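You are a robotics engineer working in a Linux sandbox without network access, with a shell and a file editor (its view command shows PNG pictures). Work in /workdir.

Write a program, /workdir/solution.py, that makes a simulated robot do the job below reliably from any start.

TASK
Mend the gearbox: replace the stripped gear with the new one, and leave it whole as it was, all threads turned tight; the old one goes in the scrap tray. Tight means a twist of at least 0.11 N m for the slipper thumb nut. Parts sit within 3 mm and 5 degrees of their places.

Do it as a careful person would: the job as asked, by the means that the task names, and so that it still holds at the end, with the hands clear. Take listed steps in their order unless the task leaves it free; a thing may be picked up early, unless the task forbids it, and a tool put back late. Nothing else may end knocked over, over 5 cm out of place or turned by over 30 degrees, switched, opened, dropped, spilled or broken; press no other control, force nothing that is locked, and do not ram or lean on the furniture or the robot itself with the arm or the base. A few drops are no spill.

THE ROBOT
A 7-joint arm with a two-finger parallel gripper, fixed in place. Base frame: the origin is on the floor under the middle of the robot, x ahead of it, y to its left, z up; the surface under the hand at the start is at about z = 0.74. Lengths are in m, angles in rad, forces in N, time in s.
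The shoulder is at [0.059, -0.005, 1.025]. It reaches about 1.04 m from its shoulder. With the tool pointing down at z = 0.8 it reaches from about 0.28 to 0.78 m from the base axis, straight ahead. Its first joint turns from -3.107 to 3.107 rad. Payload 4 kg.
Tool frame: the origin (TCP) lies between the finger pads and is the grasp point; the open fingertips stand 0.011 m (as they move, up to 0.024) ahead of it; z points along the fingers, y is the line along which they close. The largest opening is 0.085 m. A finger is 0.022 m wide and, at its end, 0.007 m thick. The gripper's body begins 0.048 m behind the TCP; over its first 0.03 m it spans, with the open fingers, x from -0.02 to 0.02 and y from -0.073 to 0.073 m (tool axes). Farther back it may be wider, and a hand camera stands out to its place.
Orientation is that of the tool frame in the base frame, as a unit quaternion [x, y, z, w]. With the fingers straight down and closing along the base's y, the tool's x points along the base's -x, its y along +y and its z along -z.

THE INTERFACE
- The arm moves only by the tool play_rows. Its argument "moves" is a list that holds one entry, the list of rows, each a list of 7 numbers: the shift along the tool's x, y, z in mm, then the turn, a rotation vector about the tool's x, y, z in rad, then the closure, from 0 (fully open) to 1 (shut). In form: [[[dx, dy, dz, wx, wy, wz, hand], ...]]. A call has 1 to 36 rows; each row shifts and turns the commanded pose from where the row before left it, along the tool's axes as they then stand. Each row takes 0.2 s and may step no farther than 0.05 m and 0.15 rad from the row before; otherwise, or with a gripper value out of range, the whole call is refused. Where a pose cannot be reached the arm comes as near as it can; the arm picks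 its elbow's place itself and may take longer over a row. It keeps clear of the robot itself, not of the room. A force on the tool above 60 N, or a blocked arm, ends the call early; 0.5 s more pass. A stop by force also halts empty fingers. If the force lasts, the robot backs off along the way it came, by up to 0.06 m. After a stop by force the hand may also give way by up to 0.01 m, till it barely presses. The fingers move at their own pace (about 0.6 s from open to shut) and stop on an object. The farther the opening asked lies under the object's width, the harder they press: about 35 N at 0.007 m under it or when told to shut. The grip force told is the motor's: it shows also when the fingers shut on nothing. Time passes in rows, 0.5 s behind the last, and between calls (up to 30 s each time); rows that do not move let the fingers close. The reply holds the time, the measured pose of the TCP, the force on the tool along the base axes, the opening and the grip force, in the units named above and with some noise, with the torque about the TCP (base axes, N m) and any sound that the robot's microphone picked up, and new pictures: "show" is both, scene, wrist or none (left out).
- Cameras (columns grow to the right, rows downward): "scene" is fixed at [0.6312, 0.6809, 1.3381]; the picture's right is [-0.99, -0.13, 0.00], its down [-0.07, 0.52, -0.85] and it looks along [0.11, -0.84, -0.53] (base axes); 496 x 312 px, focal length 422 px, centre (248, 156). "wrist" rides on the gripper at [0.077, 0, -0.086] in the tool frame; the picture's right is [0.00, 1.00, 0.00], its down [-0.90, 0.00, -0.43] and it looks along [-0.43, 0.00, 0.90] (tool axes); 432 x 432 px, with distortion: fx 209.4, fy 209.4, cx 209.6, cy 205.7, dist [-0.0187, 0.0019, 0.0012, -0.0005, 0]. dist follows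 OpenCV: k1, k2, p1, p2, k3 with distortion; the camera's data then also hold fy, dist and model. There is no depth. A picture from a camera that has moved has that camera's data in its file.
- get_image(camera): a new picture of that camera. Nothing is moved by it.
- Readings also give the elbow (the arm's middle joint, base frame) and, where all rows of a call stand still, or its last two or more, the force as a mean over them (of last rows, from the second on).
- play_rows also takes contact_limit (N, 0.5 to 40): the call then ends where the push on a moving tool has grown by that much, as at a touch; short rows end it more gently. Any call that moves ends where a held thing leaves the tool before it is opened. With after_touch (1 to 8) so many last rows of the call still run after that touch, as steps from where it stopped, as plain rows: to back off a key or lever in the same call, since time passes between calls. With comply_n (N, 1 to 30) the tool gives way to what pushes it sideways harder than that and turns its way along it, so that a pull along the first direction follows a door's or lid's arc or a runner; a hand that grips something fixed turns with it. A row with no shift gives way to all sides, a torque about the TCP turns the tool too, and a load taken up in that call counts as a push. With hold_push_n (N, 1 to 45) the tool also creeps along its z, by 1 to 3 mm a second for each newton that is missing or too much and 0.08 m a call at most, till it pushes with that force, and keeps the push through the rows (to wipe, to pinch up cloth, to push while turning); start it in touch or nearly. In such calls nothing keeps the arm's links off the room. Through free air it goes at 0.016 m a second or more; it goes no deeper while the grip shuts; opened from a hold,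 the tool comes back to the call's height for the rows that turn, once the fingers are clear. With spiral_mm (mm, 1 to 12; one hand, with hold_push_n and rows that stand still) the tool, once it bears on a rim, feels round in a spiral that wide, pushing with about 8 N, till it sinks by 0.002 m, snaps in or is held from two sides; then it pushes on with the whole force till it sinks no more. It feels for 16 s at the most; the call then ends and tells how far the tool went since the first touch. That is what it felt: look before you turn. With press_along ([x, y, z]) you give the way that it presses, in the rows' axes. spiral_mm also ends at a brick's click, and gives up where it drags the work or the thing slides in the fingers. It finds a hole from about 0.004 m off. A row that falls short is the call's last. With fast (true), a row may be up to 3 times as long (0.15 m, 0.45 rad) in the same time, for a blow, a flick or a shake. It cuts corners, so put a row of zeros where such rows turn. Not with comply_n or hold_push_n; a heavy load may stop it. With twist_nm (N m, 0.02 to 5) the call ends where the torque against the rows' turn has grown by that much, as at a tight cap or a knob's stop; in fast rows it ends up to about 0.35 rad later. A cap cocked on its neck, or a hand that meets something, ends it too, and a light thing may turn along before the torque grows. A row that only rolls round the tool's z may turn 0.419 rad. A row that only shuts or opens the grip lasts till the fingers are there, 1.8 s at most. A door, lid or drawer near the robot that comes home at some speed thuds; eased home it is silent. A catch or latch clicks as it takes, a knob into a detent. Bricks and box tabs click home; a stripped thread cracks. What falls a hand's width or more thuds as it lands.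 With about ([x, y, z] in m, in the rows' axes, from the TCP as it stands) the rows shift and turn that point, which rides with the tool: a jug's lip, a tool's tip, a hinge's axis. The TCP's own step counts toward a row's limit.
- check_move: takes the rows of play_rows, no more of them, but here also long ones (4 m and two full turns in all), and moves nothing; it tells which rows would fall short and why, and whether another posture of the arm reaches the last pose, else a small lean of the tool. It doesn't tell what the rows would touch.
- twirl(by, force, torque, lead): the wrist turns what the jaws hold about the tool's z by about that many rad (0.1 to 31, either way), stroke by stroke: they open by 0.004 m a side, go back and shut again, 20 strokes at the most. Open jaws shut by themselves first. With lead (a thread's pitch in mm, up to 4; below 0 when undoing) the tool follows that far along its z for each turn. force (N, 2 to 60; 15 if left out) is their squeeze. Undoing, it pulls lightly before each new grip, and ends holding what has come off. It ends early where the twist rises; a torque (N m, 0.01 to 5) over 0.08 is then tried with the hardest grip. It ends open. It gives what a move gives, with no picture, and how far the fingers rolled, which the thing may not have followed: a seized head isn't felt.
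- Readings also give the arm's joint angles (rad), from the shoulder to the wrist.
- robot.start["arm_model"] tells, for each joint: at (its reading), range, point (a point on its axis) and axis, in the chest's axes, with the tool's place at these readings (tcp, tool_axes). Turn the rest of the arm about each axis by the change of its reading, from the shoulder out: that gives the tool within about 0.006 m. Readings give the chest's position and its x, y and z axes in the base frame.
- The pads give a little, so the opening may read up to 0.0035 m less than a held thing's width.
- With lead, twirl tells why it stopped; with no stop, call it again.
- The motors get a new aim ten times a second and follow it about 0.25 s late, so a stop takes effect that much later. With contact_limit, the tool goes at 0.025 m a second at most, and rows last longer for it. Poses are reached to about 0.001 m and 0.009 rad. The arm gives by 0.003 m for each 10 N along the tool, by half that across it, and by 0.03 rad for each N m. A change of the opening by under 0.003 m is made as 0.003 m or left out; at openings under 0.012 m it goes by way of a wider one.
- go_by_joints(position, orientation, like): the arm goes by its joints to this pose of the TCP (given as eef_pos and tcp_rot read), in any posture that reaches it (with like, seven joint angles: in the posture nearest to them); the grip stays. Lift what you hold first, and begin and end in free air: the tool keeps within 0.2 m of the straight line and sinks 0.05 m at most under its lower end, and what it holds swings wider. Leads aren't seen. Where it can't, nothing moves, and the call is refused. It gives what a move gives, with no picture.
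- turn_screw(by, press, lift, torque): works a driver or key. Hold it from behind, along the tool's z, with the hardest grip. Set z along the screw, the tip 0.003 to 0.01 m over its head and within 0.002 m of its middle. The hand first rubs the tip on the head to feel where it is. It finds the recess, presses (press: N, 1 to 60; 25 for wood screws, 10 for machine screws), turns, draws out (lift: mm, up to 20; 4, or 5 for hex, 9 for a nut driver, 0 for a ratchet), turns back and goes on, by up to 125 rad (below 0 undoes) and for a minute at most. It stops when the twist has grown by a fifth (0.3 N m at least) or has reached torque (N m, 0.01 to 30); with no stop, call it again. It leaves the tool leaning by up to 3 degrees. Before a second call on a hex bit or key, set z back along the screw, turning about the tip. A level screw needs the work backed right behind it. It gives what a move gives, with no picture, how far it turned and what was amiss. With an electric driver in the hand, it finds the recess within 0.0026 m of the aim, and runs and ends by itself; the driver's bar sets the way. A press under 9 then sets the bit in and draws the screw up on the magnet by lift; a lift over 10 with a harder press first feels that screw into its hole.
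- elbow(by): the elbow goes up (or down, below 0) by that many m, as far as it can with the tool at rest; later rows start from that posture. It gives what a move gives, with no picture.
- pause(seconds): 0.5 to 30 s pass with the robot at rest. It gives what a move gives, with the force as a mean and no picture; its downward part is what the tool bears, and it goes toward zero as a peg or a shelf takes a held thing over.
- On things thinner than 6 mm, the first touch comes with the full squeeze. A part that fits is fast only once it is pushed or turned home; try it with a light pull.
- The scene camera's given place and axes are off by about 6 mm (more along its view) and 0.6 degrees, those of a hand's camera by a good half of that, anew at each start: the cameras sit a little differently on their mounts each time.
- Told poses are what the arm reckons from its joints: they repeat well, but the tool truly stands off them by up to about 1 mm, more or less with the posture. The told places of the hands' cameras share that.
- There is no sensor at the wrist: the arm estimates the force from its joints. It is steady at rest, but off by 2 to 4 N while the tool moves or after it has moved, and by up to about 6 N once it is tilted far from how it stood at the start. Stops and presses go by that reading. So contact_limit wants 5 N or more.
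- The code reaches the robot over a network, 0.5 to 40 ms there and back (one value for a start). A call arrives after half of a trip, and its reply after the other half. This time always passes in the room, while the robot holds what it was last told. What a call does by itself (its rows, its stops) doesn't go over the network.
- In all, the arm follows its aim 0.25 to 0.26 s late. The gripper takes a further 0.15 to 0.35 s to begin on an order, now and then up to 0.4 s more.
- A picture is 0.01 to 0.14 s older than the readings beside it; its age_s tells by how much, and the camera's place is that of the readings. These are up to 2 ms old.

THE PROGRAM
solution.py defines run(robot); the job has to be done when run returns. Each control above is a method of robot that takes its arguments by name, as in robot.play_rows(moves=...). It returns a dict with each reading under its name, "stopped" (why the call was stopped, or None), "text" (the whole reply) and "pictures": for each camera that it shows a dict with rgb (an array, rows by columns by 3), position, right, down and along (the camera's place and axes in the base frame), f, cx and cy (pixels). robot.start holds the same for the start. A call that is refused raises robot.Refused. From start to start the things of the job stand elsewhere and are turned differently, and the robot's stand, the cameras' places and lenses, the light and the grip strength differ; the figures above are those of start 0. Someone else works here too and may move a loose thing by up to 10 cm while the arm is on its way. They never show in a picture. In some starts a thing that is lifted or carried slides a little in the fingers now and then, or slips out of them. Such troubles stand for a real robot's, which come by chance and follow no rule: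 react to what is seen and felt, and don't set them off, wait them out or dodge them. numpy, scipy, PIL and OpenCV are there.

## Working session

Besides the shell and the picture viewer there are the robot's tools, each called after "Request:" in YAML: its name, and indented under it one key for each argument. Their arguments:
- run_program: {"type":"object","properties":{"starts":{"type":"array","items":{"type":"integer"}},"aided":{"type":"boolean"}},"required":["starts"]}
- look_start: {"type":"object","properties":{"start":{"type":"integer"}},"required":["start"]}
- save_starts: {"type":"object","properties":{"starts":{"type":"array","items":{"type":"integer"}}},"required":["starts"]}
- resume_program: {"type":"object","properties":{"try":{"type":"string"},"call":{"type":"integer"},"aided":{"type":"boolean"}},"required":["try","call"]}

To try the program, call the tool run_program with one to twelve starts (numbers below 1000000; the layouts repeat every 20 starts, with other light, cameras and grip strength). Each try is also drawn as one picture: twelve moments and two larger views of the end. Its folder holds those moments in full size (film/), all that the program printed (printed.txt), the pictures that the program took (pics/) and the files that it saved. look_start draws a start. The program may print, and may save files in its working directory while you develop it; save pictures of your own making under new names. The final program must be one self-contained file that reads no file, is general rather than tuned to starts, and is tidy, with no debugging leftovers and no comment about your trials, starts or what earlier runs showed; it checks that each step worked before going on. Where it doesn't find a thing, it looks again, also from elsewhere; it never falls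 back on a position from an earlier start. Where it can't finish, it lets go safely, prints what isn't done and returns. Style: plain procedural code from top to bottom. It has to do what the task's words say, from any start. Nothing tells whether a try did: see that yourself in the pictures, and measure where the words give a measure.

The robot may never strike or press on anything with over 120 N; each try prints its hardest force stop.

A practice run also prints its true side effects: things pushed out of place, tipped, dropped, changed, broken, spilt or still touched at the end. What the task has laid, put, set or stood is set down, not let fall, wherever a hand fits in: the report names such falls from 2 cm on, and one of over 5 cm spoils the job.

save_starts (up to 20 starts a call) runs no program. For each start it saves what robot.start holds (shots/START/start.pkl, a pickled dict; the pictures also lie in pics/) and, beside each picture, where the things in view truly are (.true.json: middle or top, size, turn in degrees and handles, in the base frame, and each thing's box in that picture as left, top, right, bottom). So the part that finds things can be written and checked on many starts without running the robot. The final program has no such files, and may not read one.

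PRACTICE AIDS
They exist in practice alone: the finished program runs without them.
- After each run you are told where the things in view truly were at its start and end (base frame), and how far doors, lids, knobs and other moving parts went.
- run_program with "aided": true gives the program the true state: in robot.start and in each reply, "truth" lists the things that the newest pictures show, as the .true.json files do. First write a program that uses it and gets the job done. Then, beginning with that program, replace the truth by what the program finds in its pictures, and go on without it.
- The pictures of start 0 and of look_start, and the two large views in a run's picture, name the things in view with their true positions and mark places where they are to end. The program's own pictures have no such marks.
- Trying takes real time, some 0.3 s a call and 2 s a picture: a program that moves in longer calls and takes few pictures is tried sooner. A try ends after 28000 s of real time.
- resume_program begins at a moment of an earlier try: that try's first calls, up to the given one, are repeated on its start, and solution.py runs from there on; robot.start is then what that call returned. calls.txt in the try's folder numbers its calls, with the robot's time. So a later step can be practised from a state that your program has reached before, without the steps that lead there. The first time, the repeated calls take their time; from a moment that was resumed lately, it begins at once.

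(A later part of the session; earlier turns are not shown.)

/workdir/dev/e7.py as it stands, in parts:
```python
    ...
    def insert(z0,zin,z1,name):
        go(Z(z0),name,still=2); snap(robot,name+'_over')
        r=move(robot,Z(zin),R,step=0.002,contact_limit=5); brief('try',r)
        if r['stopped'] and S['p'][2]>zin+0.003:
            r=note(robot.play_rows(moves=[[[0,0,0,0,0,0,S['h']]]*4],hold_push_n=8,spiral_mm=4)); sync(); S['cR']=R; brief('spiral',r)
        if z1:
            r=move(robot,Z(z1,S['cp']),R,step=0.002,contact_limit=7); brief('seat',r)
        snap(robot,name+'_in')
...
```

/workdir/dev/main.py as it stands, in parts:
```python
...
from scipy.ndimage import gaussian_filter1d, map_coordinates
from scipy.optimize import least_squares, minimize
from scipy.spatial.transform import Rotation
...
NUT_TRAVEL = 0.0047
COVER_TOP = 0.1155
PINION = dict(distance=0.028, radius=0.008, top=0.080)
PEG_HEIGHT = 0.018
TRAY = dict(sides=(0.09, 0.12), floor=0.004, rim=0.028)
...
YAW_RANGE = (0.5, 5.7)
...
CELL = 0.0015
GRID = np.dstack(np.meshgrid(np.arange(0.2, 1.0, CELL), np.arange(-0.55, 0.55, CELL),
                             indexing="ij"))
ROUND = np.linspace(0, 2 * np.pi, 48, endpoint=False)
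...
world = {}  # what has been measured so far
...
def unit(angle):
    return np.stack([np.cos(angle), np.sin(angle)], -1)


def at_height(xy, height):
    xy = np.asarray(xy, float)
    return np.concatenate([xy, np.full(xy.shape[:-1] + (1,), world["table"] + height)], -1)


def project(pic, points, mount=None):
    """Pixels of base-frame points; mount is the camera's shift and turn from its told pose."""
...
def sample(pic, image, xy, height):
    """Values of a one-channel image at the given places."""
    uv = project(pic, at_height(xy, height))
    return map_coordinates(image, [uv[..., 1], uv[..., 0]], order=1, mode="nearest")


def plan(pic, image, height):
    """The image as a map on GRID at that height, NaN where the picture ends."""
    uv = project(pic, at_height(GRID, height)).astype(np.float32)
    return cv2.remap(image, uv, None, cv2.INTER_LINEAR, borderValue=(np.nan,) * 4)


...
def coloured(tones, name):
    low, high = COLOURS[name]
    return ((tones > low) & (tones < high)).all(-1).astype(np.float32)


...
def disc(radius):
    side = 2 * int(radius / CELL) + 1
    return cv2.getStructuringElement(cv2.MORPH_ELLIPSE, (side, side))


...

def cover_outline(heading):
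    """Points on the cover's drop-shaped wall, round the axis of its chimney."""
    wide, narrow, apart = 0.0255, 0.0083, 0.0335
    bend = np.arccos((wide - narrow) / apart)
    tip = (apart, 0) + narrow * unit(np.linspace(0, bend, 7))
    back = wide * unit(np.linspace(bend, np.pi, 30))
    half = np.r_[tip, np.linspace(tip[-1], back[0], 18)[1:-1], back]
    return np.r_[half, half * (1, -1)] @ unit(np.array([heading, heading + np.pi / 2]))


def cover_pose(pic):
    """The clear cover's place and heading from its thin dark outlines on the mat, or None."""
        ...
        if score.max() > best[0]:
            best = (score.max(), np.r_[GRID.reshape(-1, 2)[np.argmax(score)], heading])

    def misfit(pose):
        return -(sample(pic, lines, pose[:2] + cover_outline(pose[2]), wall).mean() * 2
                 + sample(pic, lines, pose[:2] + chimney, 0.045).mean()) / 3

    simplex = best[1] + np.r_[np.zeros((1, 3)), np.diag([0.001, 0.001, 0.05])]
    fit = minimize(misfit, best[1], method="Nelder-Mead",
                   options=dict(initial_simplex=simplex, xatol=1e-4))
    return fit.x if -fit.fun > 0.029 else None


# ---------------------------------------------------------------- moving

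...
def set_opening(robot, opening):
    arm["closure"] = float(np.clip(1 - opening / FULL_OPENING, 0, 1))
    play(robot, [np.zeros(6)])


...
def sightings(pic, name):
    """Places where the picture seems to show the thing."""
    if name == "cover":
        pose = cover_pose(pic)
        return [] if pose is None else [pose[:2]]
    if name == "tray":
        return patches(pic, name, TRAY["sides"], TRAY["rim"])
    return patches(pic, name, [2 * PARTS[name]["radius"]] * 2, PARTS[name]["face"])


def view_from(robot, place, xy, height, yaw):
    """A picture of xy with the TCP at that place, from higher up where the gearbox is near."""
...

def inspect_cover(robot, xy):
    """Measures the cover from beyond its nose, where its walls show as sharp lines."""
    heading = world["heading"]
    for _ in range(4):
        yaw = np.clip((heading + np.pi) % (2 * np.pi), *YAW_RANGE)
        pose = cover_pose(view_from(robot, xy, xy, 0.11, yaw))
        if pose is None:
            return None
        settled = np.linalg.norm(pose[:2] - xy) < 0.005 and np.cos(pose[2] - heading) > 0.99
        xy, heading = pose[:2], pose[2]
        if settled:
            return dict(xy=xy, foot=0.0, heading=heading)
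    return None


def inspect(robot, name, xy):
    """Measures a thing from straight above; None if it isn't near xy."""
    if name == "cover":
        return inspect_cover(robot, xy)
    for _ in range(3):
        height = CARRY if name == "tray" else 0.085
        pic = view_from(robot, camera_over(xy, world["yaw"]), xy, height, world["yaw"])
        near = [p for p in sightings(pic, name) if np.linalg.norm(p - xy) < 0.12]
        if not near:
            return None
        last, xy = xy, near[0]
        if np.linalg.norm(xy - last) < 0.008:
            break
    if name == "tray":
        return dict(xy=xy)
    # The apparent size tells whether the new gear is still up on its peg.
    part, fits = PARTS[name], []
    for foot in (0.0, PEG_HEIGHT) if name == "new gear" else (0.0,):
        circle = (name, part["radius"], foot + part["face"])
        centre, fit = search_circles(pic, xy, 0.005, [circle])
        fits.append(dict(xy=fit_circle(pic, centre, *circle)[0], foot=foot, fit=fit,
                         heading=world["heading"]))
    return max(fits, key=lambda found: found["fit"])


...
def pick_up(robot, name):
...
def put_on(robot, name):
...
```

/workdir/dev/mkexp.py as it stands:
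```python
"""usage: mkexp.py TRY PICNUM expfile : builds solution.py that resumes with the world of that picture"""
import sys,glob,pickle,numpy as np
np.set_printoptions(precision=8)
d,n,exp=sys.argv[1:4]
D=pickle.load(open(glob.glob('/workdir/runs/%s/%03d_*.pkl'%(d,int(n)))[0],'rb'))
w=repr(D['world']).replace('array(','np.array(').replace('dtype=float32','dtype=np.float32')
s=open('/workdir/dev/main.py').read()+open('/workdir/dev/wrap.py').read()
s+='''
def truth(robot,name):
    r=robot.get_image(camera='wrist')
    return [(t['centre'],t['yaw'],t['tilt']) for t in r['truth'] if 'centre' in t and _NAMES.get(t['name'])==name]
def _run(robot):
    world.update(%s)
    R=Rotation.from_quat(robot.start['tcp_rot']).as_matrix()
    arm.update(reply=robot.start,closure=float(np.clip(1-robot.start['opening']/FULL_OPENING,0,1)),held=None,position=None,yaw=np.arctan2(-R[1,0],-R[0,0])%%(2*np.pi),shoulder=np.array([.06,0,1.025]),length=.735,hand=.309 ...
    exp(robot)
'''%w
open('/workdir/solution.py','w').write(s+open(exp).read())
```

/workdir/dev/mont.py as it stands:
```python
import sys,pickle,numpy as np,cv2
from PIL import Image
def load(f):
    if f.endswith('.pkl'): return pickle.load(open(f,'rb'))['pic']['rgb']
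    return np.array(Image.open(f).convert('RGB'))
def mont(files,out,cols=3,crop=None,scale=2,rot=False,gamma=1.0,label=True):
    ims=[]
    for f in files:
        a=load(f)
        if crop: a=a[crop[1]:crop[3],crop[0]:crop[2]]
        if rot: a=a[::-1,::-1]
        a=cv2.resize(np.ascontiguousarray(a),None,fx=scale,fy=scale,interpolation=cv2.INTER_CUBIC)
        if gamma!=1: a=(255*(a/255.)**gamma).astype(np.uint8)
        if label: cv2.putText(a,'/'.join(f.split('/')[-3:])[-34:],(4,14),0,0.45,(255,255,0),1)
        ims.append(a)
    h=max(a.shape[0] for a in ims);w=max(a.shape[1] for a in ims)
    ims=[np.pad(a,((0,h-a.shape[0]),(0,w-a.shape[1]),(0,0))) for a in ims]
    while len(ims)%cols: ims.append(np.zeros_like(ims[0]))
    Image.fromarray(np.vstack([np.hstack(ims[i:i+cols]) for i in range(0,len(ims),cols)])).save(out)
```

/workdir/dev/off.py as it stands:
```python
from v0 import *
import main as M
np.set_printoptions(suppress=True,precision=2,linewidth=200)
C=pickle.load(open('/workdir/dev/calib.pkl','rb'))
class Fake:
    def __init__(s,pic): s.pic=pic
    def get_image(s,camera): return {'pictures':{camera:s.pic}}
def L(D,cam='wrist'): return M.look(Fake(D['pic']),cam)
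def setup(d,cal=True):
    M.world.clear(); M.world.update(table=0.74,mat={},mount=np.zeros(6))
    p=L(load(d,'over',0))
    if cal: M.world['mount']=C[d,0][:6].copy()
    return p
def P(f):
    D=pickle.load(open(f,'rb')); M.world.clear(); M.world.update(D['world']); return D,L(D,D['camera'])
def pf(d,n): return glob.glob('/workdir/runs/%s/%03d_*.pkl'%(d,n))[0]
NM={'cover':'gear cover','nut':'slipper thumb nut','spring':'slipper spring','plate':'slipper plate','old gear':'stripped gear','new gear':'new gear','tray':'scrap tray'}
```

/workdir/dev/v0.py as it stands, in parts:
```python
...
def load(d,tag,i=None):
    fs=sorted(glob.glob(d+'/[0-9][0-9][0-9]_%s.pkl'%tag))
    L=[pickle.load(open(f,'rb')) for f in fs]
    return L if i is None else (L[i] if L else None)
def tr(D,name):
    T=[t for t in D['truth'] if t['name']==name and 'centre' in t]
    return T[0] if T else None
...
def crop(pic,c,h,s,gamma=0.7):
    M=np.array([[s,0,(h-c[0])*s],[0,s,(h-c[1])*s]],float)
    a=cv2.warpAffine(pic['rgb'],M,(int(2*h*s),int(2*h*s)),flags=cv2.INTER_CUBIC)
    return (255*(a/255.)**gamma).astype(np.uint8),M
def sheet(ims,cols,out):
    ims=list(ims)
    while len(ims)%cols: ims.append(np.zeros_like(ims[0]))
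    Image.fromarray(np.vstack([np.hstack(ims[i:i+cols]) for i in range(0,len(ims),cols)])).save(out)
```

```bash
cd /workdir; python - <<'E'
import sys; sys.path.insert(0,'dev')
from mont import mont
import glob
d='runs/016_start42/'
f=lambda n: glob.glob(d+'%03d_*.pkl'%n)[0]
mont([f(n) for n in (41,43,44,46,47,50)],'m1.png',3,scale=1.1,gamma=.8)
E
```

```text
(no output)
```

View /workdir/m1.png

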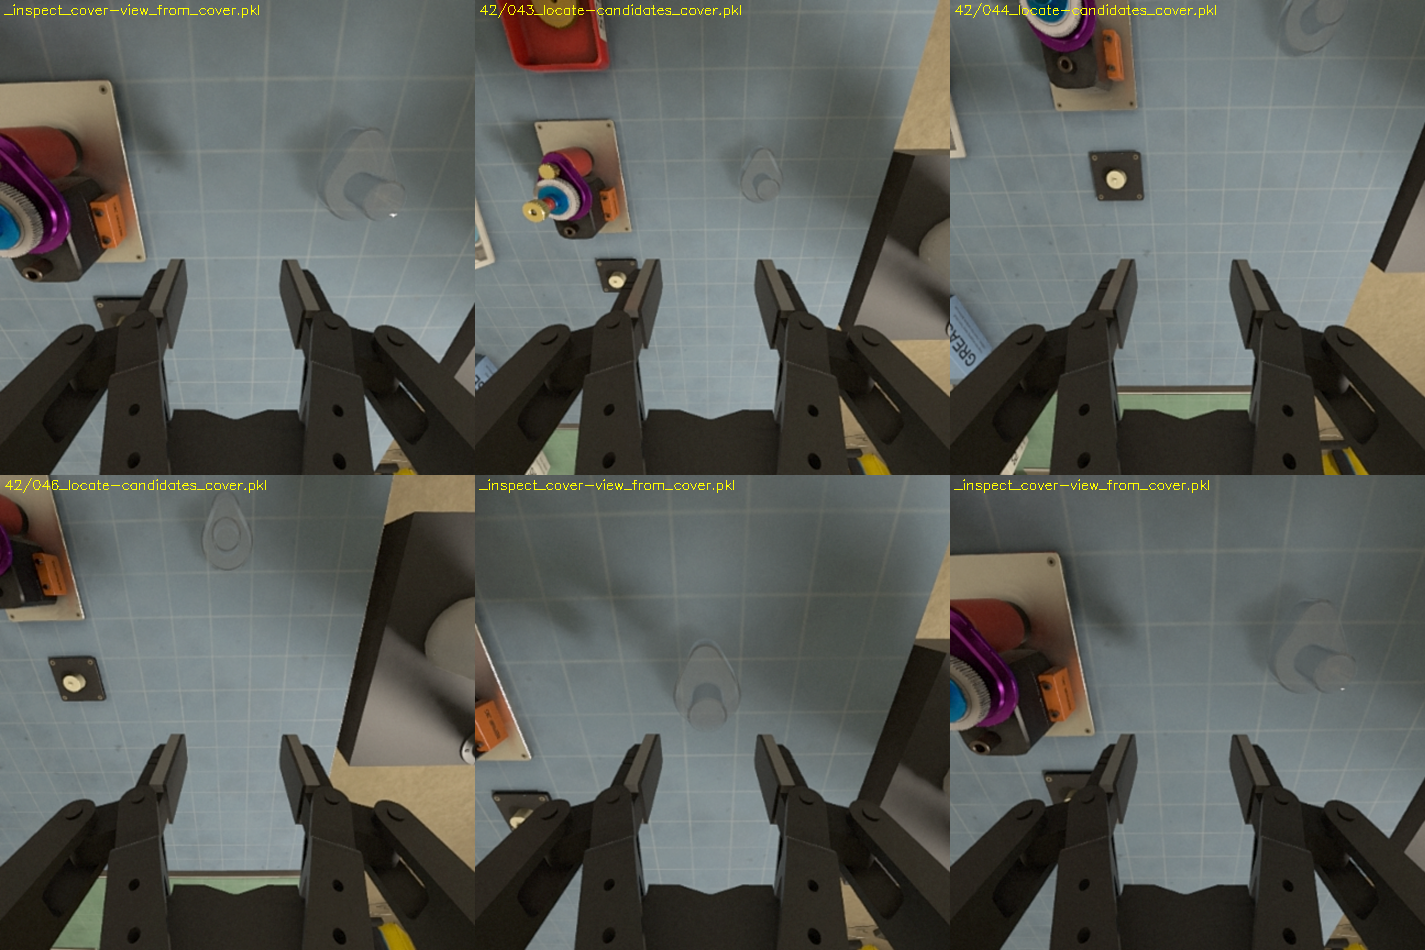

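```bash
cd /workdir/dev; cat > t10.py <<'E'
from off import *
import collections
rows=[]
for f in sorted(glob.glob('/workdir/runs/01[346]*/*.pkl')):
    if not any(k in f for k in('inspect','candidates')): continue
    D=pickle.load(open(f,'rb'))
    if D['camera']!='wrist': continue
    t=tr(D,'gear cover')
    pose=None
    if t and t['centre'][2]<.77:
        h=np.radians(t['yaw']); pose=np.r_[np.array(t['centre'][:2])-.008*M.unit(h),h]
    rows.append((f,pose,np.array(D['pic']['position'])))
pickle.dump(rows,open('coverset.pkl','wb'))
print(len(rows),sum(r[1] is not None for r in rows))
ims=[]
seen=set()
for f,pose,cam in rows:
    d=f.split('/')[3]
    if 'inspect_cover' in f and pose is not None and d not in seen and np.linalg.norm(pose[:2]-cam[:2]-[0,.077])<.02:
        seen.add(d); D,p=P(f); c=M.project(p,M.at_height(pose[:2]+[0,-.005],.02)); t=p['tones']
        s=t[...,0]-.5*t[...,1]; s=cv2.GaussianBlur(s,(0,0),1); i=np.s_[int(c[1])-50:int(c[1])+50,int(c[0])-50:int(c[0])+50]
        a=[(s-np.median(s[i]))*1500+110,(t[...,2]-np.median(t[i][...,2]))*600+140]
        ims+=[crop(dict(rgb=np.clip(np.dstack([x]*3),0,255).astype(np.uint8)),c,50,1.4,1)[0] for x in a]
sheet(ims,10,'/workdir/m1.png')
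E
python t10.py
```

```text
441 441
```

View /workdir/m1.png

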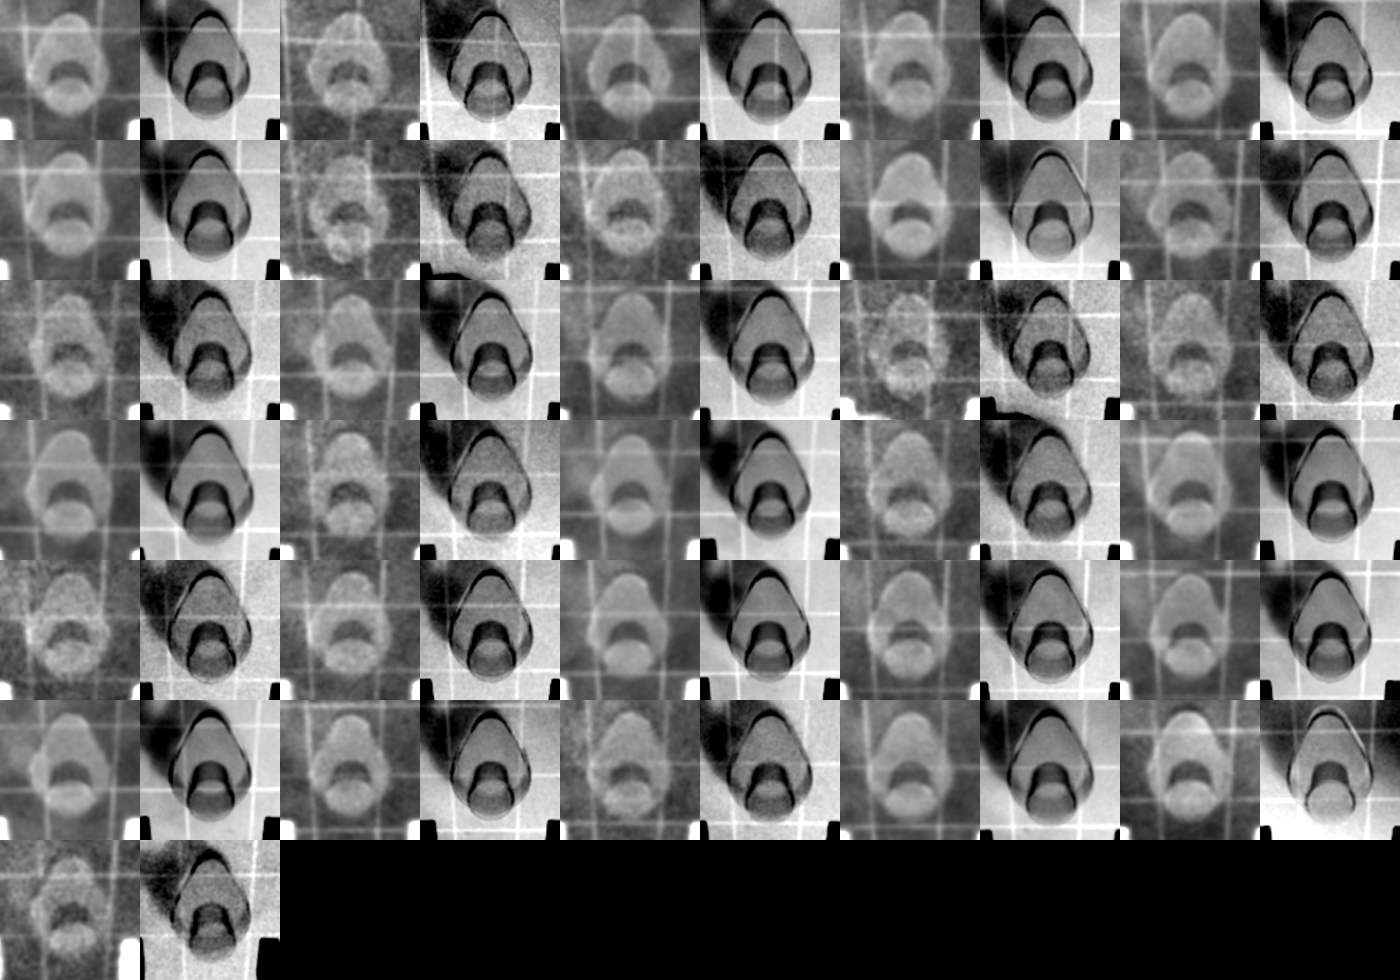

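```bash
cd /workdir/dev; cat > t11.py <<'E'
from off import *
from main import *
rows=pickle.load(open('coverset.pkl','rb'))
def tint(pic):
    t=pic['tones']
    g=cv2.GaussianBlur(t[...,0]-.5*t[...,1],(0,0),1)
    return cv2.morphologyEx(g,cv2.MORPH_OPEN,cv2.getStructuringElement(cv2.MORPH_ELLIPSE,(7,7)))
def blob(pic):
    on=cv2.erode(cv2.morphologyEx(coloured(pic['tones'],'mat'),cv2.MORPH_CLOSE,np.ones((3,3))),np.ones((5,5)))
    t=np.nan_to_num(plan(pic,tint(pic)*on,.015)); on=np.nan_to_num(plan(pic,on,.015))
    def mean(k):
        k=k/k.sum(); w=cv2.filter2D(on,-1,k); return cv2.filter2D(t,-1,k)/(w+1e-3),w
    i,wi=mean(disc(.018).astype(np.float32))
    big=disc(.05).astype(np.float32); sm=disc(.04); ring=big-np.pad(sm,(len(big)-len(sm))//2)
    n=len(big)//2; y,x=np.mgrid[-n:n+1,-n:n+1]
    outs=[mean(ring*m) for m in (x>abs(y),-x>abs(y),y>abs(x),-y>abs(x))]
    o=np.max([np.where(w>.3,m,-1) for m,w in outs],axis=0); cnt=sum(w>.3 for m,w in outs)
    s=(i-o)*(wi>.9)*(cnt>=3)*(np.linalg.norm(GRID-pic['position'][:2],axis=-1)<.3)
    return s
if __name__=='__main__':
  T=[];F=[]
  for f,pose,cam in rows[::2]:
    D,p=P(f); s=blob(p); d=np.linalg.norm(GRID-pose[:2],axis=-1)
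    uv=project(p,at_height(pose[:2]+.03*unit(ROUND),.02))
    vis=(uv>5).all() and (uv[:,0]<427).all() and uv[:,1].max()<235 and np.linalg.norm(pose[:2]-cam[:2])<.25
    if vis: T.append((s[d<.03].max(),f[14:50],np.round((GRID[d<.03][np.argmax(s[d<.03])]-pose[:2])*1e3)))
    F.append((s[d>.06].max(),f[14:50],GRID[d>.06][np.argmax(s[d>.06])]))
  T.sort(key=lambda t:t[0]);F.sort(key=lambda t:-t[0])
  print(len(T),np.percentile([t[0] for t in T],[0,5,25,50,100])*1e3); [print(t) for t in T[:8]]
  print(len(F),np.percentile([t[0] for t in F],[50,75,95,100])*1e3); [print(t) for t in F[:8]]
E
time python t11.py
```

```text
90 [10.13 15.65 20.27 24.05 47.82]
(np.float32(0.010125674), '014_start23/023_inspect-view_from_ol', array([ 21., -21.]))
(np.float32(0.014168493), '016_start44/023_inspect-view_from_ol', array([-19.,  21.]))
(np.float32(0.014722096), '014_start32/041_locate-candidates_nu', array([ 13., -10.]))
(np.float32(0.014729919), '014_start30/019_locate-candidates_ol', array([  5., -13.]))
(np.float32(0.014841823), '014_start23/021_inspect-view_from_ol', array([-19.,  10.]))
(np.float32(0.016629707), '016_start40/027_locate-candidates_ne', array([-15.,   4.]))
(np.float32(0.016662106), '016_start44/021_inspect-view_from_ol', array([-19.,   6.]))
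(np.float32(0.017614262), '014_start24/019_locate-candidates_ol', array([ 9., -8.]))
221 [45.83 54.   67.46 88.92]
(np.float32(0.08892497), '016_start42/072_locate-candidates_co', array([0.34, 0.1 ]))
(np.float32(0.08712637), '013_start10/033_locate-candidates_ne', array([0.69, 0.19]))
(np.float32(0.08651427), '016_start42/043_locate-candidates_co', array([0.34, 0.11]))
(np.float32(0.0808751), '013_start8/025_locate-candidates_new', array([0.84, 0.24]))
(np.float32(0.079938196), '016_start37/015_locate-candidates_nu', array([0.78, 0.24]))
(np.float32(0.07930656), '013_start21/025_locate-candidates_ne', array([0.73, 0.1 ]))
(np.float32(0.07908887), '013_start18/026_locate-candidates_ne', array([0.74, 0.23]))
(np.float32(0.07754604), '014_start33/028_inspect-view_from_ne', array([0.53, 0.36]))
real	0m46.472s
user	0m42.833s
sys	0m4.313s
```

```bash
cd /workdir/dev; cat > t12.py <<'E'
from t11 import *
ims=[]
for d,n in (('016_start42',72),('013_start10',33),('014_start23',23),('014_start32',41)):
    D,p=P(pf(d,n)); t=tint(p); m=coloured(p['tones'],'mat')
    ims+=[p['rgb'].astype(np.uint8),np.clip(np.dstack([t*1500+80,(t*1500+80)*m,(t*1500+80)*m]),0,255).astype(np.uint8)]
sheet([cv2.resize(i,None,fx=.8,fy=.8,interpolation=cv2.INTER_AREA) for i in ims],4,'/workdir/m1.png')
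E
python t12.py
```

```text
(no output)
```

View /workdir/m1.png

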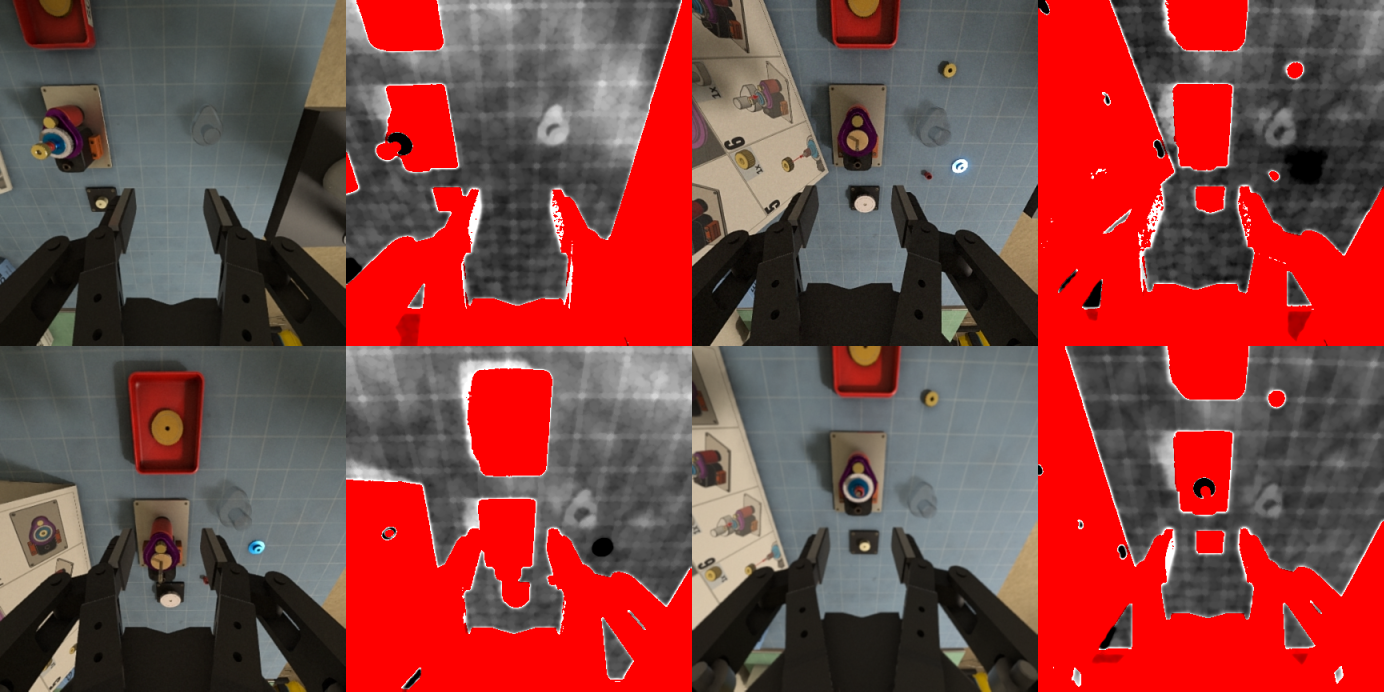

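```bash
cd /workdir/dev; cat > t11.py <<'E'
from off import *
from main import *
import sys
rows=pickle.load(open('coverset.pkl','rb'))
K=float(sys.argv[1]) if len(sys.argv)>1 else .1
def tint(pic):
    g=cv2.GaussianBlur(pic['tones']@np.float32([1,-.5,K]),(0,0),1)
    return cv2.morphologyEx(g,cv2.MORPH_OPEN,np.ones((4,4)))
def blob(pic):
    on=cv2.erode(cv2.morphologyEx(coloured(pic['tones'],'mat'),cv2.MORPH_CLOSE,np.ones((3,3))),np.ones((7,7)))
    on[int(project(pic,pic['position']+.1*np.array(pic['along'])+.012*np.array(pic['down']))[1]):]=0
    t=plan(pic,np.where(on,tint(pic),np.nan).astype(np.float32),.015); ok=np.isfinite(t).astype(np.float32); t=np.nan_to_num(t)
    def mean(r):
        k=disc(r)/disc(r).sum(); w=cv2.filter2D(ok,-1,k); return cv2.filter2D(t,-1,k)/(w+1e-3),w
    i,wi=mean(.021); o,wo=mean(.045)
    return (i-o)*(wi>.97)*(wo>.7)*(np.linalg.norm(GRID-pic['position'][:2],axis=-1)<.3)
if __name__=='__main__':
  T=[];F=[]
  for f,pose,cam in rows[::2]:
    D,p=P(f); s=blob(p); d=np.linalg.norm(GRID-pose[:2],axis=-1)
    uv=project(p,at_height(pose[:2]+.04*unit(ROUND),.02))
    vis=(uv>5).all() and (uv[:,0]<427).all() and uv[:,1].max()<228 and np.linalg.norm(pose[:2]-cam[:2])<.25
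    if vis: T.append((s[d<.03].max(),f[14:50],np.round((GRID[d<.03][np.argmax(s[d<.03])]-pose[:2])*1e3)))
    F.append((s[d>.06].max(),f[14:50],GRID[d>.06][np.argmax(s[d>.06])]))
  T.sort(key=lambda t:t[0]);F.sort(key=lambda t:-t[0])
  print(K,len(T),np.percentile([t[0] for t in T],[0,5,25,50,100])*1e3); [print(t) for t in T[:3]]
  print(len(F),np.percentile([t[0] for t in F],[50,75,95,100])*1e3); [print(t) for t in F[:3]]
E
python t11.py 0.0 > /tmp/a & python t11.py 0.07 > /tmp/b; wait; python t11.py 0.12 > /tmp/c; cat /tmp/a /tmp/b /tmp/c
```

```text
0.0 62 [10.56 11.27 13.62 16.02 27.23]
(np.float32(0.010559307), '014_start32/041_locate-candidates_nu', array([ -7., -20.]))
(np.float32(0.011094885), '014_start30/019_locate-candidates_ol', array([ -7., -20.]))
(np.float32(0.011256767), '014_start26/019_locate-candidates_ol', array([-12.,   3.]))
221 [19.4  23.63 28.42 39.17]
(np.float32(0.03917135), '014_start28/031_inspect-view_from_pl', array([0.61, 0.17]))
(np.float32(0.032461286), '016_start35/032_inspect-view_from_pl', array([0.61, 0.21]))
(np.float32(0.03171373), '013_start18/029_inspect-view_from_ne', array([0.76, 0.23]))
0.07 62 [ 6.3   9.02 12.17 12.89 28.93]
(np.float32(0.006298662), '016_start40/027_locate-candidates_ne', array([-10., -25.]))
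(np.float32(0.0070628156), '014_start29/026_locate-candidates_ne', array([ -7., -21.]))
(np.float32(0.0077107693), '014_start26/019_locate-candidates_ol', array([-10., -24.]))
221 [12.41 13.89 17.04 24.13]
(np.float32(0.02412885), '014_start28/031_inspect-view_from_pl', array([0.61, 0.17]))
(np.float32(0.01934744), '014_start28/027_inspect-view_from_ne', array([0.88, 0.24]))
(np.float32(0.01857235), '013_start10/036_inspect-view_from_ne', array([0.71, 0.18]))
0.12 62 [ 6.12  8.68 10.67 12.82 30.2 ]
(np.float32(0.0061158612), '016_start40/027_locate-candidates_ne', array([-12., -26.]))
(np.float32(0.0064818603), '014_start29/026_locate-candidates_ne', array([-10., -24.]))
(np.float32(0.007513635), '014_start26/019_locate-candidates_ol', array([-12., -27.]))
221 [11.77 12.64 14.9  16.37]
(np.float32(0.016370893), '016_start44/021_inspect-view_from_ol', array([ 0.5 , -0.03]))
(np.float32(0.01589714), '014_start32/021_inspect-view_from_ol', array([ 0.45, -0.04]))
(np.float32(0.015880669), '014_start27/021_inspect-view_from_ol', array([ 0.45, -0.03]))
```

```bash
cd /workdir/dev; cat > t11.py <<'E'
from off import *
from main import *
import sys
rows=pickle.load(open('coverset.pkl','rb'))
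PAR=np.array([.0265,.0095,.0335,.022,.013])
def tint_map(pic,K=.07):
    g=cv2.GaussianBlur(pic['tones']@np.float32([1,-.5,K]),(0,0),.8)
    g=cv2.morphologyEx(g,cv2.MORPH_OPEN,np.ones((5,5)))
    on=cv2.erode(cv2.morphologyEx(coloured(pic['tones'],'mat'),cv2.MORPH_CLOSE,np.ones((3,3))),np.ones((5,5)))
    return plan(pic,np.where(on,g,np.nan).astype(np.float32),0)
def edge(pic,poses,par=PAR):
    wide,narrow,apart,skirt,chim=par
    bend=np.arccos((wide-narrow)/apart)
    ang=np.r_[np.linspace(.15,bend,4),np.full(7,bend),np.linspace(bend,np.pi-.1,11)]
    along=np.r_[np.ones(4),np.linspace(1,0,9)[1:-1],np.zeros(11)]
    ang,along=np.r_[ang,-ang],np.r_[along,along]
    n=np.exp(1j*(ang+poses[:,2:])); c=poses[:,:1]+1j*poses[:,1:2]
    wall=c+apart*along*np.exp(1j*poses[:,2:])+(wide+(narrow-wide)*along)*n
    eye=pic['position'][0]+1j*pic['position'][1]; H=pic['position'][2]-world['table']
    L=np.array([eye+(p-eye)*H/(H-h) for p,h in((wall,0),(wall,skirt),(c+chim*n,.055))])
    return np.take_along_axis(L,np.argmax((L/n).real,0)[None],0)[0],n
def score(pic,T,poses,band,par=PAR):
    e,n=edge(pic,poses,par)
    v=[map_coordinates(T,[(p.real-GRID[0,0,0])/CELL,(p.imag-GRID[0,0,1])/CELL],order=1,cval=np.nan) for p in(e-band*n,e+band*n)]
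    return np.nan_to_num(np.tanh((v[0]-v[1])/.025)).mean(1)
def mesh(*a): return np.stack(np.meshgrid(*a),-1).reshape(-1,len(a))
def search(pic,T,keep=None,par=PAR):
    xy=GRID[::4,::4][np.isfinite(T[::4,::4])]; xy=xy[np.linalg.norm(xy-pic['position'][:2],axis=1)<.22]
    if keep: xy=xy[keep(xy)]
    if not len(xy): return np.zeros(3),0
    poses=np.c_[np.repeat(xy,12,0),np.tile(ROUND[::4],len(xy))]
    best=poses[np.argmax(score(pic,T,poses,.005,par))]
    for step in (1,.4,.15):
        poses=best+step*mesh(*[np.arange(-4,5)]*3)*(.0015,.0015,.1); s=score(pic,T,poses,.003,par); best=poses[np.argmax(s)]
    return best,s.max()
def close():
    seen=set()
    for f,pose,cam in rows:
        d=f.split('/')[3]
        if 'inspect_cover' in f and d not in seen and np.linalg.norm(pose[:2]-cam[:2]-[0,.077])<.02:
            seen.add(d); yield f,pose
if __name__=='__main__':
    data=[]
    for f,pose in close():
        D,p=P(f); data.append((p,tint_map(p),pose,M.world['table'],M.cover_pose(p)))
    par=PAR.copy()
    for it in range(2):
        out=[]
        for p,T,pose,tb,old in data:
            M.world['table']=tb; b,s=search(p,T,lambda xy:np.linalg.norm(xy-pose[:2],axis=1)<.02,par); out.append(np.r_[b,s])
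        out=np.array(out); tru=np.array([d[2] for d in data]); e=out[:,:3]-tru; e[:,2]=(e[:,2]+np.pi)%(2*np.pi)-np.pi; e*=(1e3,1e3,57.3)
        print(par*1e3,'mean',e.mean(0),'sd',e.std(0),'max',abs(e).max(0),'score',out[:,3].min(),out[:,3].mean())
        r=minimize(lambda q:-np.mean([score(d[0],d[1],d[2][None],.003,q/1e3)[0] for d in data]),par*1e3,method='Nelder-Mead',options=dict(xatol=.05,fatol=1e-3)); par=r.x/1e3
    e=np.array([d[4]-d[2] for d in data if d[4] is not None]); e[:,2]=(e[:,2]+np.pi)%(2*np.pi)-np.pi; e*=(1e3,1e3,57.3); print('lines',e.mean(0),e.std(0),abs(e).max(0))
E
time python t11.py
```

```text
[26.5  9.5 33.5 22.  13. ] mean [  1.72  -6.05 -72.25] sd [  2.26   4.16 114.52] max [  6.48  12.48 180.01] score 0.553840696811676 0.6520551693054938
[27.28 10.23 28.04 18.15  7.31] mean [ 1.07 -0.28  7.95] sd [ 1.12  0.82 40.29] max [  3.23   2.23 170.64] score 0.6162427663803101 0.7625616596591088
lines [ 0.29 -1.12 -0.28] [0.46 0.61 0.47] [1.21 2.87 1.55]
real	0m24.891s
user	0m24.195s
sys	0m0.987s
```

```bash
cd /workdir/dev; cat > t13.py <<'E'
from off import *
from main import *
rows=pickle.load(open('coverset.pkl','rb'))
def maps(pic):
    shade = cv2.morphologyEx(pic["tones"][..., 2], cv2.MORPH_OPEN, np.ones((5, 5)))
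    lines = cv2.morphologyEx(shade, cv2.MORPH_BLACKHAT,cv2.getStructuringElement(cv2.MORPH_ELLIPSE, (7, 7)))
    on_mat = cv2.morphologyEx(coloured(pic["tones"], "mat"), cv2.MORPH_CLOSE, np.ones((5, 5)))
    on_mat = cv2.erode(on_mat, np.ones((5, 5)))
    lines = np.minimum(lines, 0.08) * on_mat
    g=cv2.GaussianBlur(pic['tones']@np.float32([1,-.5,.07]),(0,0),.8)
    g=cv2.morphologyEx(g,cv2.MORPH_OPEN,np.ones((4,4)))
    return lines,np.where(on_mat,g,np.nan).astype(np.float32),on_mat
def step(pic,tint,pose):
    o=cover_outline(pose[2]); mid=.008*unit(pose[2])
    v=[sample(pic,tint,pose[:2]+mid+(o-mid)*k,.02) for k in(.8,1.45)]
    return np.nan_to_num(np.tanh((v[0]-v[1])/.025)).mean()
def find(pic,keeps):
    lines,tint,on_mat=maps(pic)
    wall, chimney = 0.02, 0.0125 * unit(ROUND)
    lines_map = np.nan_to_num(plan(pic, lines, wall))
    lines_map = cv2.GaussianBlur(lines_map, (0, 0), 0.8) - cv2.GaussianBlur(lines_map, (0, 0), 5)
    possible = cv2.erode(np.nan_to_num(plan(pic, on_mat, wall)), disc(0.02)) > 0.9
    possible &= np.linalg.norm(GRID - pic["position"][:2], axis=-1) < 0.22
    S=[]
    for heading in ROUND:
        kernel = np.zeros((61, 61), np.float32)
        kernel[tuple(np.round(30 + cover_outline(heading) / CELL).astype(int).T)] = 1
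        S.append(cv2.filter2D(lines_map, -1, kernel / kernel.sum()) * possible)
    S=np.array(S); H=S.argmax(0); S=S.max(0); out=[]
    def misfit(pose):
        return -(sample(pic, lines, pose[:2] + cover_outline(pose[2]), wall).mean() * 2+ sample(pic, lines, pose[:2] + chimney, 0.045).mean()) / 3
    for k in keeps:
        i=np.unravel_index(np.argmax(S*k),S.shape); b=np.r_[GRID[i],ROUND[H[i]]]
        fit = minimize(misfit, b, method="Nelder-Mead",options=dict(initial_simplex=b + np.r_[np.zeros((1, 3)), np.diag([0.001, 0.001, 0.05])], xatol=1e-4))
        out.append((fit.x,S[i],-fit.fun,step(pic,tint,fit.x)))
    return out
if __name__=='__main__':
  import sys
  R=[]
  for f,pose,cam in rows[int(sys.argv[1])::2]:
    D,p=P(f); d=np.linalg.norm(GRID-pose[:2],axis=-1)
    uv=project(p,at_height(pose[:2]+.04*unit(ROUND),.02))
    vis=(uv>5).all() and (uv[:,0]<427).all() and uv[:,1].max()<240
    ang=np.degrees(np.arctan2(np.linalg.norm(pose[:2]-cam[:2]),cam[2]-.76))
    R.append((f,pose,vis,ang,cam[2],find(p,[d<.03,d>.06])))
  pickle.dump(R,open('/tmp/R%s.pkl'%sys.argv[1],'wb'))
E
export OMP_NUM_THREADS=1; time (python t13.py 0 & python t13.py 1; wait); cat > t14.py <<'E'
import pickle,numpy as np
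np.set_printoptions(suppress=True,precision=1,linewidth=200)
R=pickle.load(open('/tmp/R0.pkl','rb'))+pickle.load(open('/tmp/R1.pkl','rb'))
q=[0,5,25,50,75,95,100]
for lo,hi in((0,.99),(.99,2)):
  for a0,a1 in((0,20),(20,30),(30,40),(40,60)):
    T=[r for r in R if r[2] and lo<r[4]<hi and a0<r[3]<=a1]
    if not T: continue
    v=np.array([r[5][0][1:] for r in T]); e=np.array([np.linalg.norm(r[5][0][0][:2]-r[1][:2]) for r in T]); h=np.array([np.cos(r[5][0][0][2]-r[1][2])>.97 for r in T])
    print('camz',lo,'ang',a0,len(T),'coarse',np.percentile(v[:,0],[0,10,50])*1e3,'fine',np.percentile(v[:,1],[0,10,50])*1e3,'tint',np.percentile(v[:,2],[0,10,50])*100,'err',np.percentile(e,[50,90])*1e3,'head ok %.2f'%h.mean())
v=np.array([r[5][1][1:] for r in R]); print('false',[np.percentile(v[:,i],[50,90,99,100])*k for i,k in enumerate((1e3,1e3,100))])
E
python t14.py
```

```text
camz 0 ang 20 44 coarse [ 9.8 10.4 15.3] fine [25.  25.6 34.5] tint [76.6 79.9 85.3] err [0.9 1.9] head ok 1.00
camz 0 ang 30 7 coarse [8.9 9.2 9.6] fine [13.1 13.1 21.7] tint [34.4 36.2 85.1] err [ 1.2 20.8] head ok 0.57
camz 0.99 ang 0 14 coarse [11.1 12.  13.9] fine [29.  30.3 39. ] tint [82.6 86.5 95. ] err [0.8 1. ] head ok 1.00
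camz 0.99 ang 20 65 coarse [14.9 16.1 17.4] fine [27.6 29.3 37.5] tint [ 1.3 15.7 54.4] err [ 3.3 19.5] head ok 0.78
camz 0.99 ang 30 41 coarse [ 8.4  9.7 16.5] fine [16.4 17.6 27. ] tint [-0.2  3.  11.9] err [19.9 20.7] head ok 0.00
false [array([ 9.9, 12.8, 15.3, 15.6]), array([15.4, 22. , 25.3, 63.2]), array([ 0.5, 13.9, 21.7, 27.2])]
real	3m6.242s
user	5m42.075s
sys	0m24.736s
```

```bash
cd /workdir/dev; cat > t15.py <<'E'
from t13 import *
import sys
def rough(pic,tint,r0,r1,h=.015):
    xy=GRID[::4,::4].reshape(-1,2); xy=xy[np.linalg.norm(xy-pic['position'][:2],axis=1)<.25]
    v=[sample(pic,tint,xy[:,None]+r*unit(ROUND[::2]),h) for r in(r0,r1)]
    return xy,np.nan_to_num(np.tanh((v[0]-v[1])/.025)).mean(1)
O=[(.018,.04),(.02,.045),(.015,.04),(.02,.036)]
T=[];F=[]
for f,pose,cam in rows[::2]:
    D,p=P(f); lines,tint,on=maps(p); tint[[0,-1]]=np.nan; tint[:,[0,-1]]=np.nan
    uv=project(p,at_height(pose[:2]+.04*unit(ROUND),.02))
    vis=(uv>5).all() and (uv[:,0]<427).all() and uv[:,1].max()<240 and np.linalg.norm(pose[:2]-cam[:2])<.22
    t=[];ff=[]
    for o in O:
        xy,s=rough(p,tint,*o); d=np.linalg.norm(xy-pose[:2],axis=1)
        t.append(s[d<.03].max(initial=0)); ff.append(s[d>.05].max(initial=0))
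    if vis: T.append(t)
    F.append(ff)
print(len(T),np.percentile(T,[0,5,25,50],axis=0).T); print(np.percentile(F,[50,90,99,100],axis=0).T)
E
time python t15.py
```

```text
87 [[0.61 0.65 0.74 0.79]
 [0.68 0.71 0.78 0.84]
 [0.43 0.49 0.59 0.67]
 [0.61 0.65 0.72 0.78]]
[[0.43 0.54 0.62 0.68]
 [0.44 0.55 0.61 0.65]
 [0.48 0.57 0.65 0.76]
 [0.4  0.49 0.6  0.67]]
real	0m26.264s
user	0m20.526s
sys	0m5.869s
```

```bash
cd /workdir; python - <<'E'
s=open('dev/main.py').read()
a=s.index('def cover_outline('); b=s.index('# ---------------------------------------------------------------- moving')
s=s[:a]+'''def seen_on_mat(pic, image):
    """The image where it shows the mat, or the clear cover before it; NaN elsewhere."""
    mat = cv2.morphologyEx(coloured(pic["tones"], "mat"), cv2.MORPH_CLOSE, np.ones((5, 5)))
    return np.where(cv2.erode(mat, np.ones((5, 5)), borderValue=0), image, np.nan)


def greyed_places(pic):
    """Where the clear cover may be: it turns the blue of the mat behind it a little greyer."""
    grey = cv2.GaussianBlur(pic["tones"] @ np.float32([1, -0.5, 0.07]), (0, 0), 0.8)
    grey = seen_on_mat(pic, cv2.morphologyEx(grey, cv2.MORPH_OPEN, np.ones((4, 4))))
    places = GRID[::4, ::4].reshape(-1, 2)
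    places = places[np.linalg.norm(places - pic["position"][:2], axis=1) < 0.25]
    inside, outside = (sample(pic, grey, places[:, None] + radius * unit(ROUND[::2]), 0.015)
                       for radius in (0.02, 0.045))
    fit = np.nan_to_num(np.tanh((inside - outside) / 0.025)).mean(1)
    return [places[np.argmax(fit)]] if fit.max() > 0.62 else []


def cover_pose(pic, near):
    """The place of the cover's chimney and the heading of its nose, from its thin dark outlines."""
    shade = cv2.morphologyEx(pic["tones"][..., 2], cv2.MORPH_OPEN, np.ones((5, 5)))
    lines = cv2.morphologyEx(shade, cv2.MORPH_BLACKHAT,
                             cv2.getStructuringElement(cv2.MORPH_ELLIPSE, (7, 7)))
    lines = np.nan_to_num(seen_on_mat(pic, np.minimum(lines, 0.08)))
    wide, narrow, apart, chimney = COVER_SHAPE
    bend = np.arccos((wide - narrow) / apart)
    tip = (apart, 0) + narrow * unit(np.linspace(0, bend, 7))
    back = wide * unit(np.linspace(bend, np.pi, 30))
    half = np.r_[tip, np.linspace(tip[-1], back[0], 18)[1:-1], back]
    wall = np.r_[half, half * (1, -1)]
    pose = np.r_[near, np.pi]
    for span, turn, count in ((0.024, np.pi, 25), (0.003, 0.3, 13), (0.0006, 0.06, 9)):
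        steps = np.linspace(-1, 1, count)
        places = pose[:2] + span * np.dstack(np.meshgrid(steps, steps)).reshape(-1, 1, 2)
        headings = pose[2] + turn * steps
        fit = sample(pic, lines, places + chimney * unit(ROUND), 0.045).mean(1) + [
            2 * sample(pic, lines, places + wall @ unit(heading + np.array([0, np.pi / 2])),
                       0.02).mean(1) for heading in headings]
        row, column = np.unravel_index(np.argmax(fit), fit.shape)
        pose = np.r_[places[column, 0], headings[row]]
    return pose


'''+s[b:]
s=s.replace("COVER_TOP = 0.1155\n","COVER_TOP = 0.1155\nCOVER_SHAPE = (0.0255, 0.0083, 0.0335, 0.0125)  # wide end, nose, their distance, chimney\n")
s=s.replace('''        pose = cover_pose(pic)
        return [] if pose is None else [pose[:2]]''','''        return greyed_places(pic)''')
a=s.index('def inspect_cover('); b=s.index('def inspect(robot')
s=s[:a]+'''def inspect_cover(robot, xy):
    """Measures the cover from beyond its nose, where its walls show as sharp lines."""
    heading = world["heading"]
    for _ in range(5):
        yaw = np.clip((heading + np.pi) % (2 * np.pi), *YAW_RANGE)
        pic = view_from(robot, xy, xy, 0.11, yaw)
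        seen = sightings(pic, "cover")
        if not seen:
            return None
        if np.linalg.norm(seen[0] - xy) > 0.03:
            xy = seen[0]
            continue
        pose = cover_pose(pic, seen[0])
        settled = np.linalg.norm(pose[:2] - xy) < 0.005 and np.cos(pose[2] - heading) > 0.99
        xy, heading = pose[:2], pose[2]
        if settled:
            return dict(xy=xy, foot=0.0, heading=heading)
    return None


'''+s[b:]
s=s.replace("import least_squares, minimize","import least_squares")
open('dev/main.py','w').write(s)
E
cd dev; cat > t16.py <<'E'
from off import *
import time
rows=pickle.load(open('coverset.pkl','rb'))
E=[];seen=set()
for f,pose,cam in rows:
    d=f.split('/')[3]
    if 'inspect_cover' in f and np.linalg.norm(pose[:2]-cam[:2]-[0,.077])<.03:
        D,p=P(f); t=time.time(); g=M.greyed_places(p)
        if not g: print('none',f); continue
        q=M.cover_pose(p,g[0]); e=q-pose; e[2]=(e[2]+np.pi)%(2*np.pi)-np.pi; E.append(np.r_[e*(1e3,1e3,57.3),(g[0]-pose[:2])*1e3,time.time()-t])
E=np.array(E); print(len(E),E.mean(0),E.std(0),abs(E).max(0))
E
python t16.py
```

```text
43 [ 0.29 -0.79 -0.59  0.5   1.44  0.19] [0.43 0.74 0.83 2.79 2.59 0.03] [1.15 2.85 2.86 6.   6.   0.24]
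```

```bash
cd /workdir; sed -i 's/((0.024, np.pi, 25), (0.003, 0.3, 13), (0.0006, 0.06, 9))/((0.022, np.pi, 33), (0.004, 0.2, 17), (0.0008, 0.04, 9))/' dev/main.py; cd dev; sed -i 's/^E=np.array(E);/E=np.array(E); print(E[:,:3].T);/' t16.py; python t16.py
```

```text
[[ 0.75  0.26  0.61  0.28  0.    1.25  0.58  0.93 -0.67 -0.05  0.3  -0.45 -0.37  0.45 -0.3   0.45  0.38  0.13  0.8  -0.25  0.83  0.8  -0.12  1.2   0.3   0.2   0.3   0.    0.3  -0.02  0.15  0.15
   0.15  0.45  0.65  0.15  0.35  0.15  0.65  0.35  0.15  0.28  0.08]
 [-1.88 -0.92 -0.3  -0.92  0.05 -1.35 -0.88 -2.88 -0.5  -1.18 -1.08 -0.88 -0.38 -2.25 -0.5  -0.93 -1.45 -1.33 -0.93 -1.3  -1.   -0.27 -1.5  -1.58 -0.8  -0.68 -1.88 -1.68 -0.63 -0.2   0.13  0.13
   0.13  0.33  0.13  0.33 -0.07  0.3   0.13 -0.37 -0.27 -1.5  -1.  ]
 [ 0.    0.43  0.14 -0.57  0.57 -0.29  0.   -0.29 -0.57 -0.57  0.29  0.    0.    0.    0.86 -0.57  0.    0.   -0.86  0.   -0.57 -0.05 -0.57 -0.57 -0.86 -0.57 -0.86 -0.57  0.57  0.57 -1.43 -1.43
  -1.14 -2.57 -2.57 -2.   -2.   -1.43 -2.57 -1.14 -1.43 -0.57  0.  ]]
43 [ 0.29 -0.78 -0.59  0.5   1.44  0.44] [0.4  0.74 0.86 2.79 2.59 0.03] [1.25 2.88 2.57 6.   6.   0.5 ]
```

```bash
cd /workdir; tail -3 runs/010_start18/calls.txt; ls runs/010_start18 | tail -12; cd dev; python - <<'E'
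from off import *
d='/workdir/runs/010_start18'
setup(d); w=dict(M.world); w.update(shaft=C[d,0][6:8].copy(),heading=-np.pi/2,yaw=np.pi/2,places={},blocked=[])
print(w); import os; os.makedirs('/workdir/runs/w18',exist_ok=True); pickle.dump({'world':w},open('/workdir/runs/w18/000_x.pkl','wb'))
E
cd ..; cat > dev/x3.py <<'E'
def exp(robot):
    set_opening(robot,.05)
    print(truth(robot,'nut'))
    pick_up(robot,'nut'); print(truth(robot,'nut'))
    try: put_on(robot,'nut')
    except Setback as e: print(e)
    print(truth(robot,'nut'))
E
python dev/mkexp.py w18 0 dev/x3.py
```

```text
208 451.4 s play_rows
209 452.3 s play_rows
210 452.3 s get_image
065_nut_gripped.pkl
066_nut_lifted.pkl
067_lost.pkl
068_lostscene.pkl
069_lost.pkl
calls.txt
film
film.png
log.txt
pics
printed.txt
solution.py
{'table': 0.74, 'mat': {'wrist': array([-0.14,  0.06,  4.63], dtype=float32)}, 'mount': array([-0.,  0.,  0., -0.,  0.,  0.]), 'shaft': array([0.64, 0.05]), 'heading': -1.5707963267948966, 'yaw': 1.5707963267948966, 'places': {}, 'blocked': []}
```

Request:
resume_program:
  try: "010_start18"
  call: 210
  aided: true

```text
start 18: the program ran to its end; ended at 1025 s after 74 calls; force stops 0; side effects: none; picture: runs/017_start18/film.png
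truly, at the start (base frame, m): new gear middle [0.625, 0.205, 0.761], turned -90.0 degrees; slipper plate middle [0.64, 0.05, 0.823], turned -90.0 degrees; slipper thumb nut middle [0.64, 0.05, 0.847], turned -90.0 degrees; gear cover middle [0.64, 0.042, 0.828], turned -90.0 degrees; stripped gear middle [0.64, 0.05, 0.815], turned -90.0 degrees; scrap tray top [0.63, -0.135, 0.744], turned -90.0 degrees
truly, at the end (base frame, m): new gear middle [0.64, 0.05, 0.815], turned -92.0 degrees; slipper plate middle [0.64, 0.05, 0.823], turned -93.0 degrees; slipper spring middle [0.641, 0.051, 0.835], turned -128.0 degrees; slipper thumb nut middle [0.64, 0.049, 0.847], turned -78.0 degrees; gear cover middle [0.48, 0.172, 0.767], turned -90.0 degrees; stripped gear middle [0.63, -0.136, 0.747], turned -90.0 degrees; leaflet middle [0.852, 0.042, 0.873], turned -104.0 degrees; scrap tray middle [0.629, -0.135, 0.754], turned -90.0 degrees
[([0.52, 0.06, 0.745], 118.0, 180)]
[([0.52, 0.06, 0.746], 118.0, 180)]
it doesn't come tight
[([0.64, 0.049, 0.847], -78.0, 180)]
```

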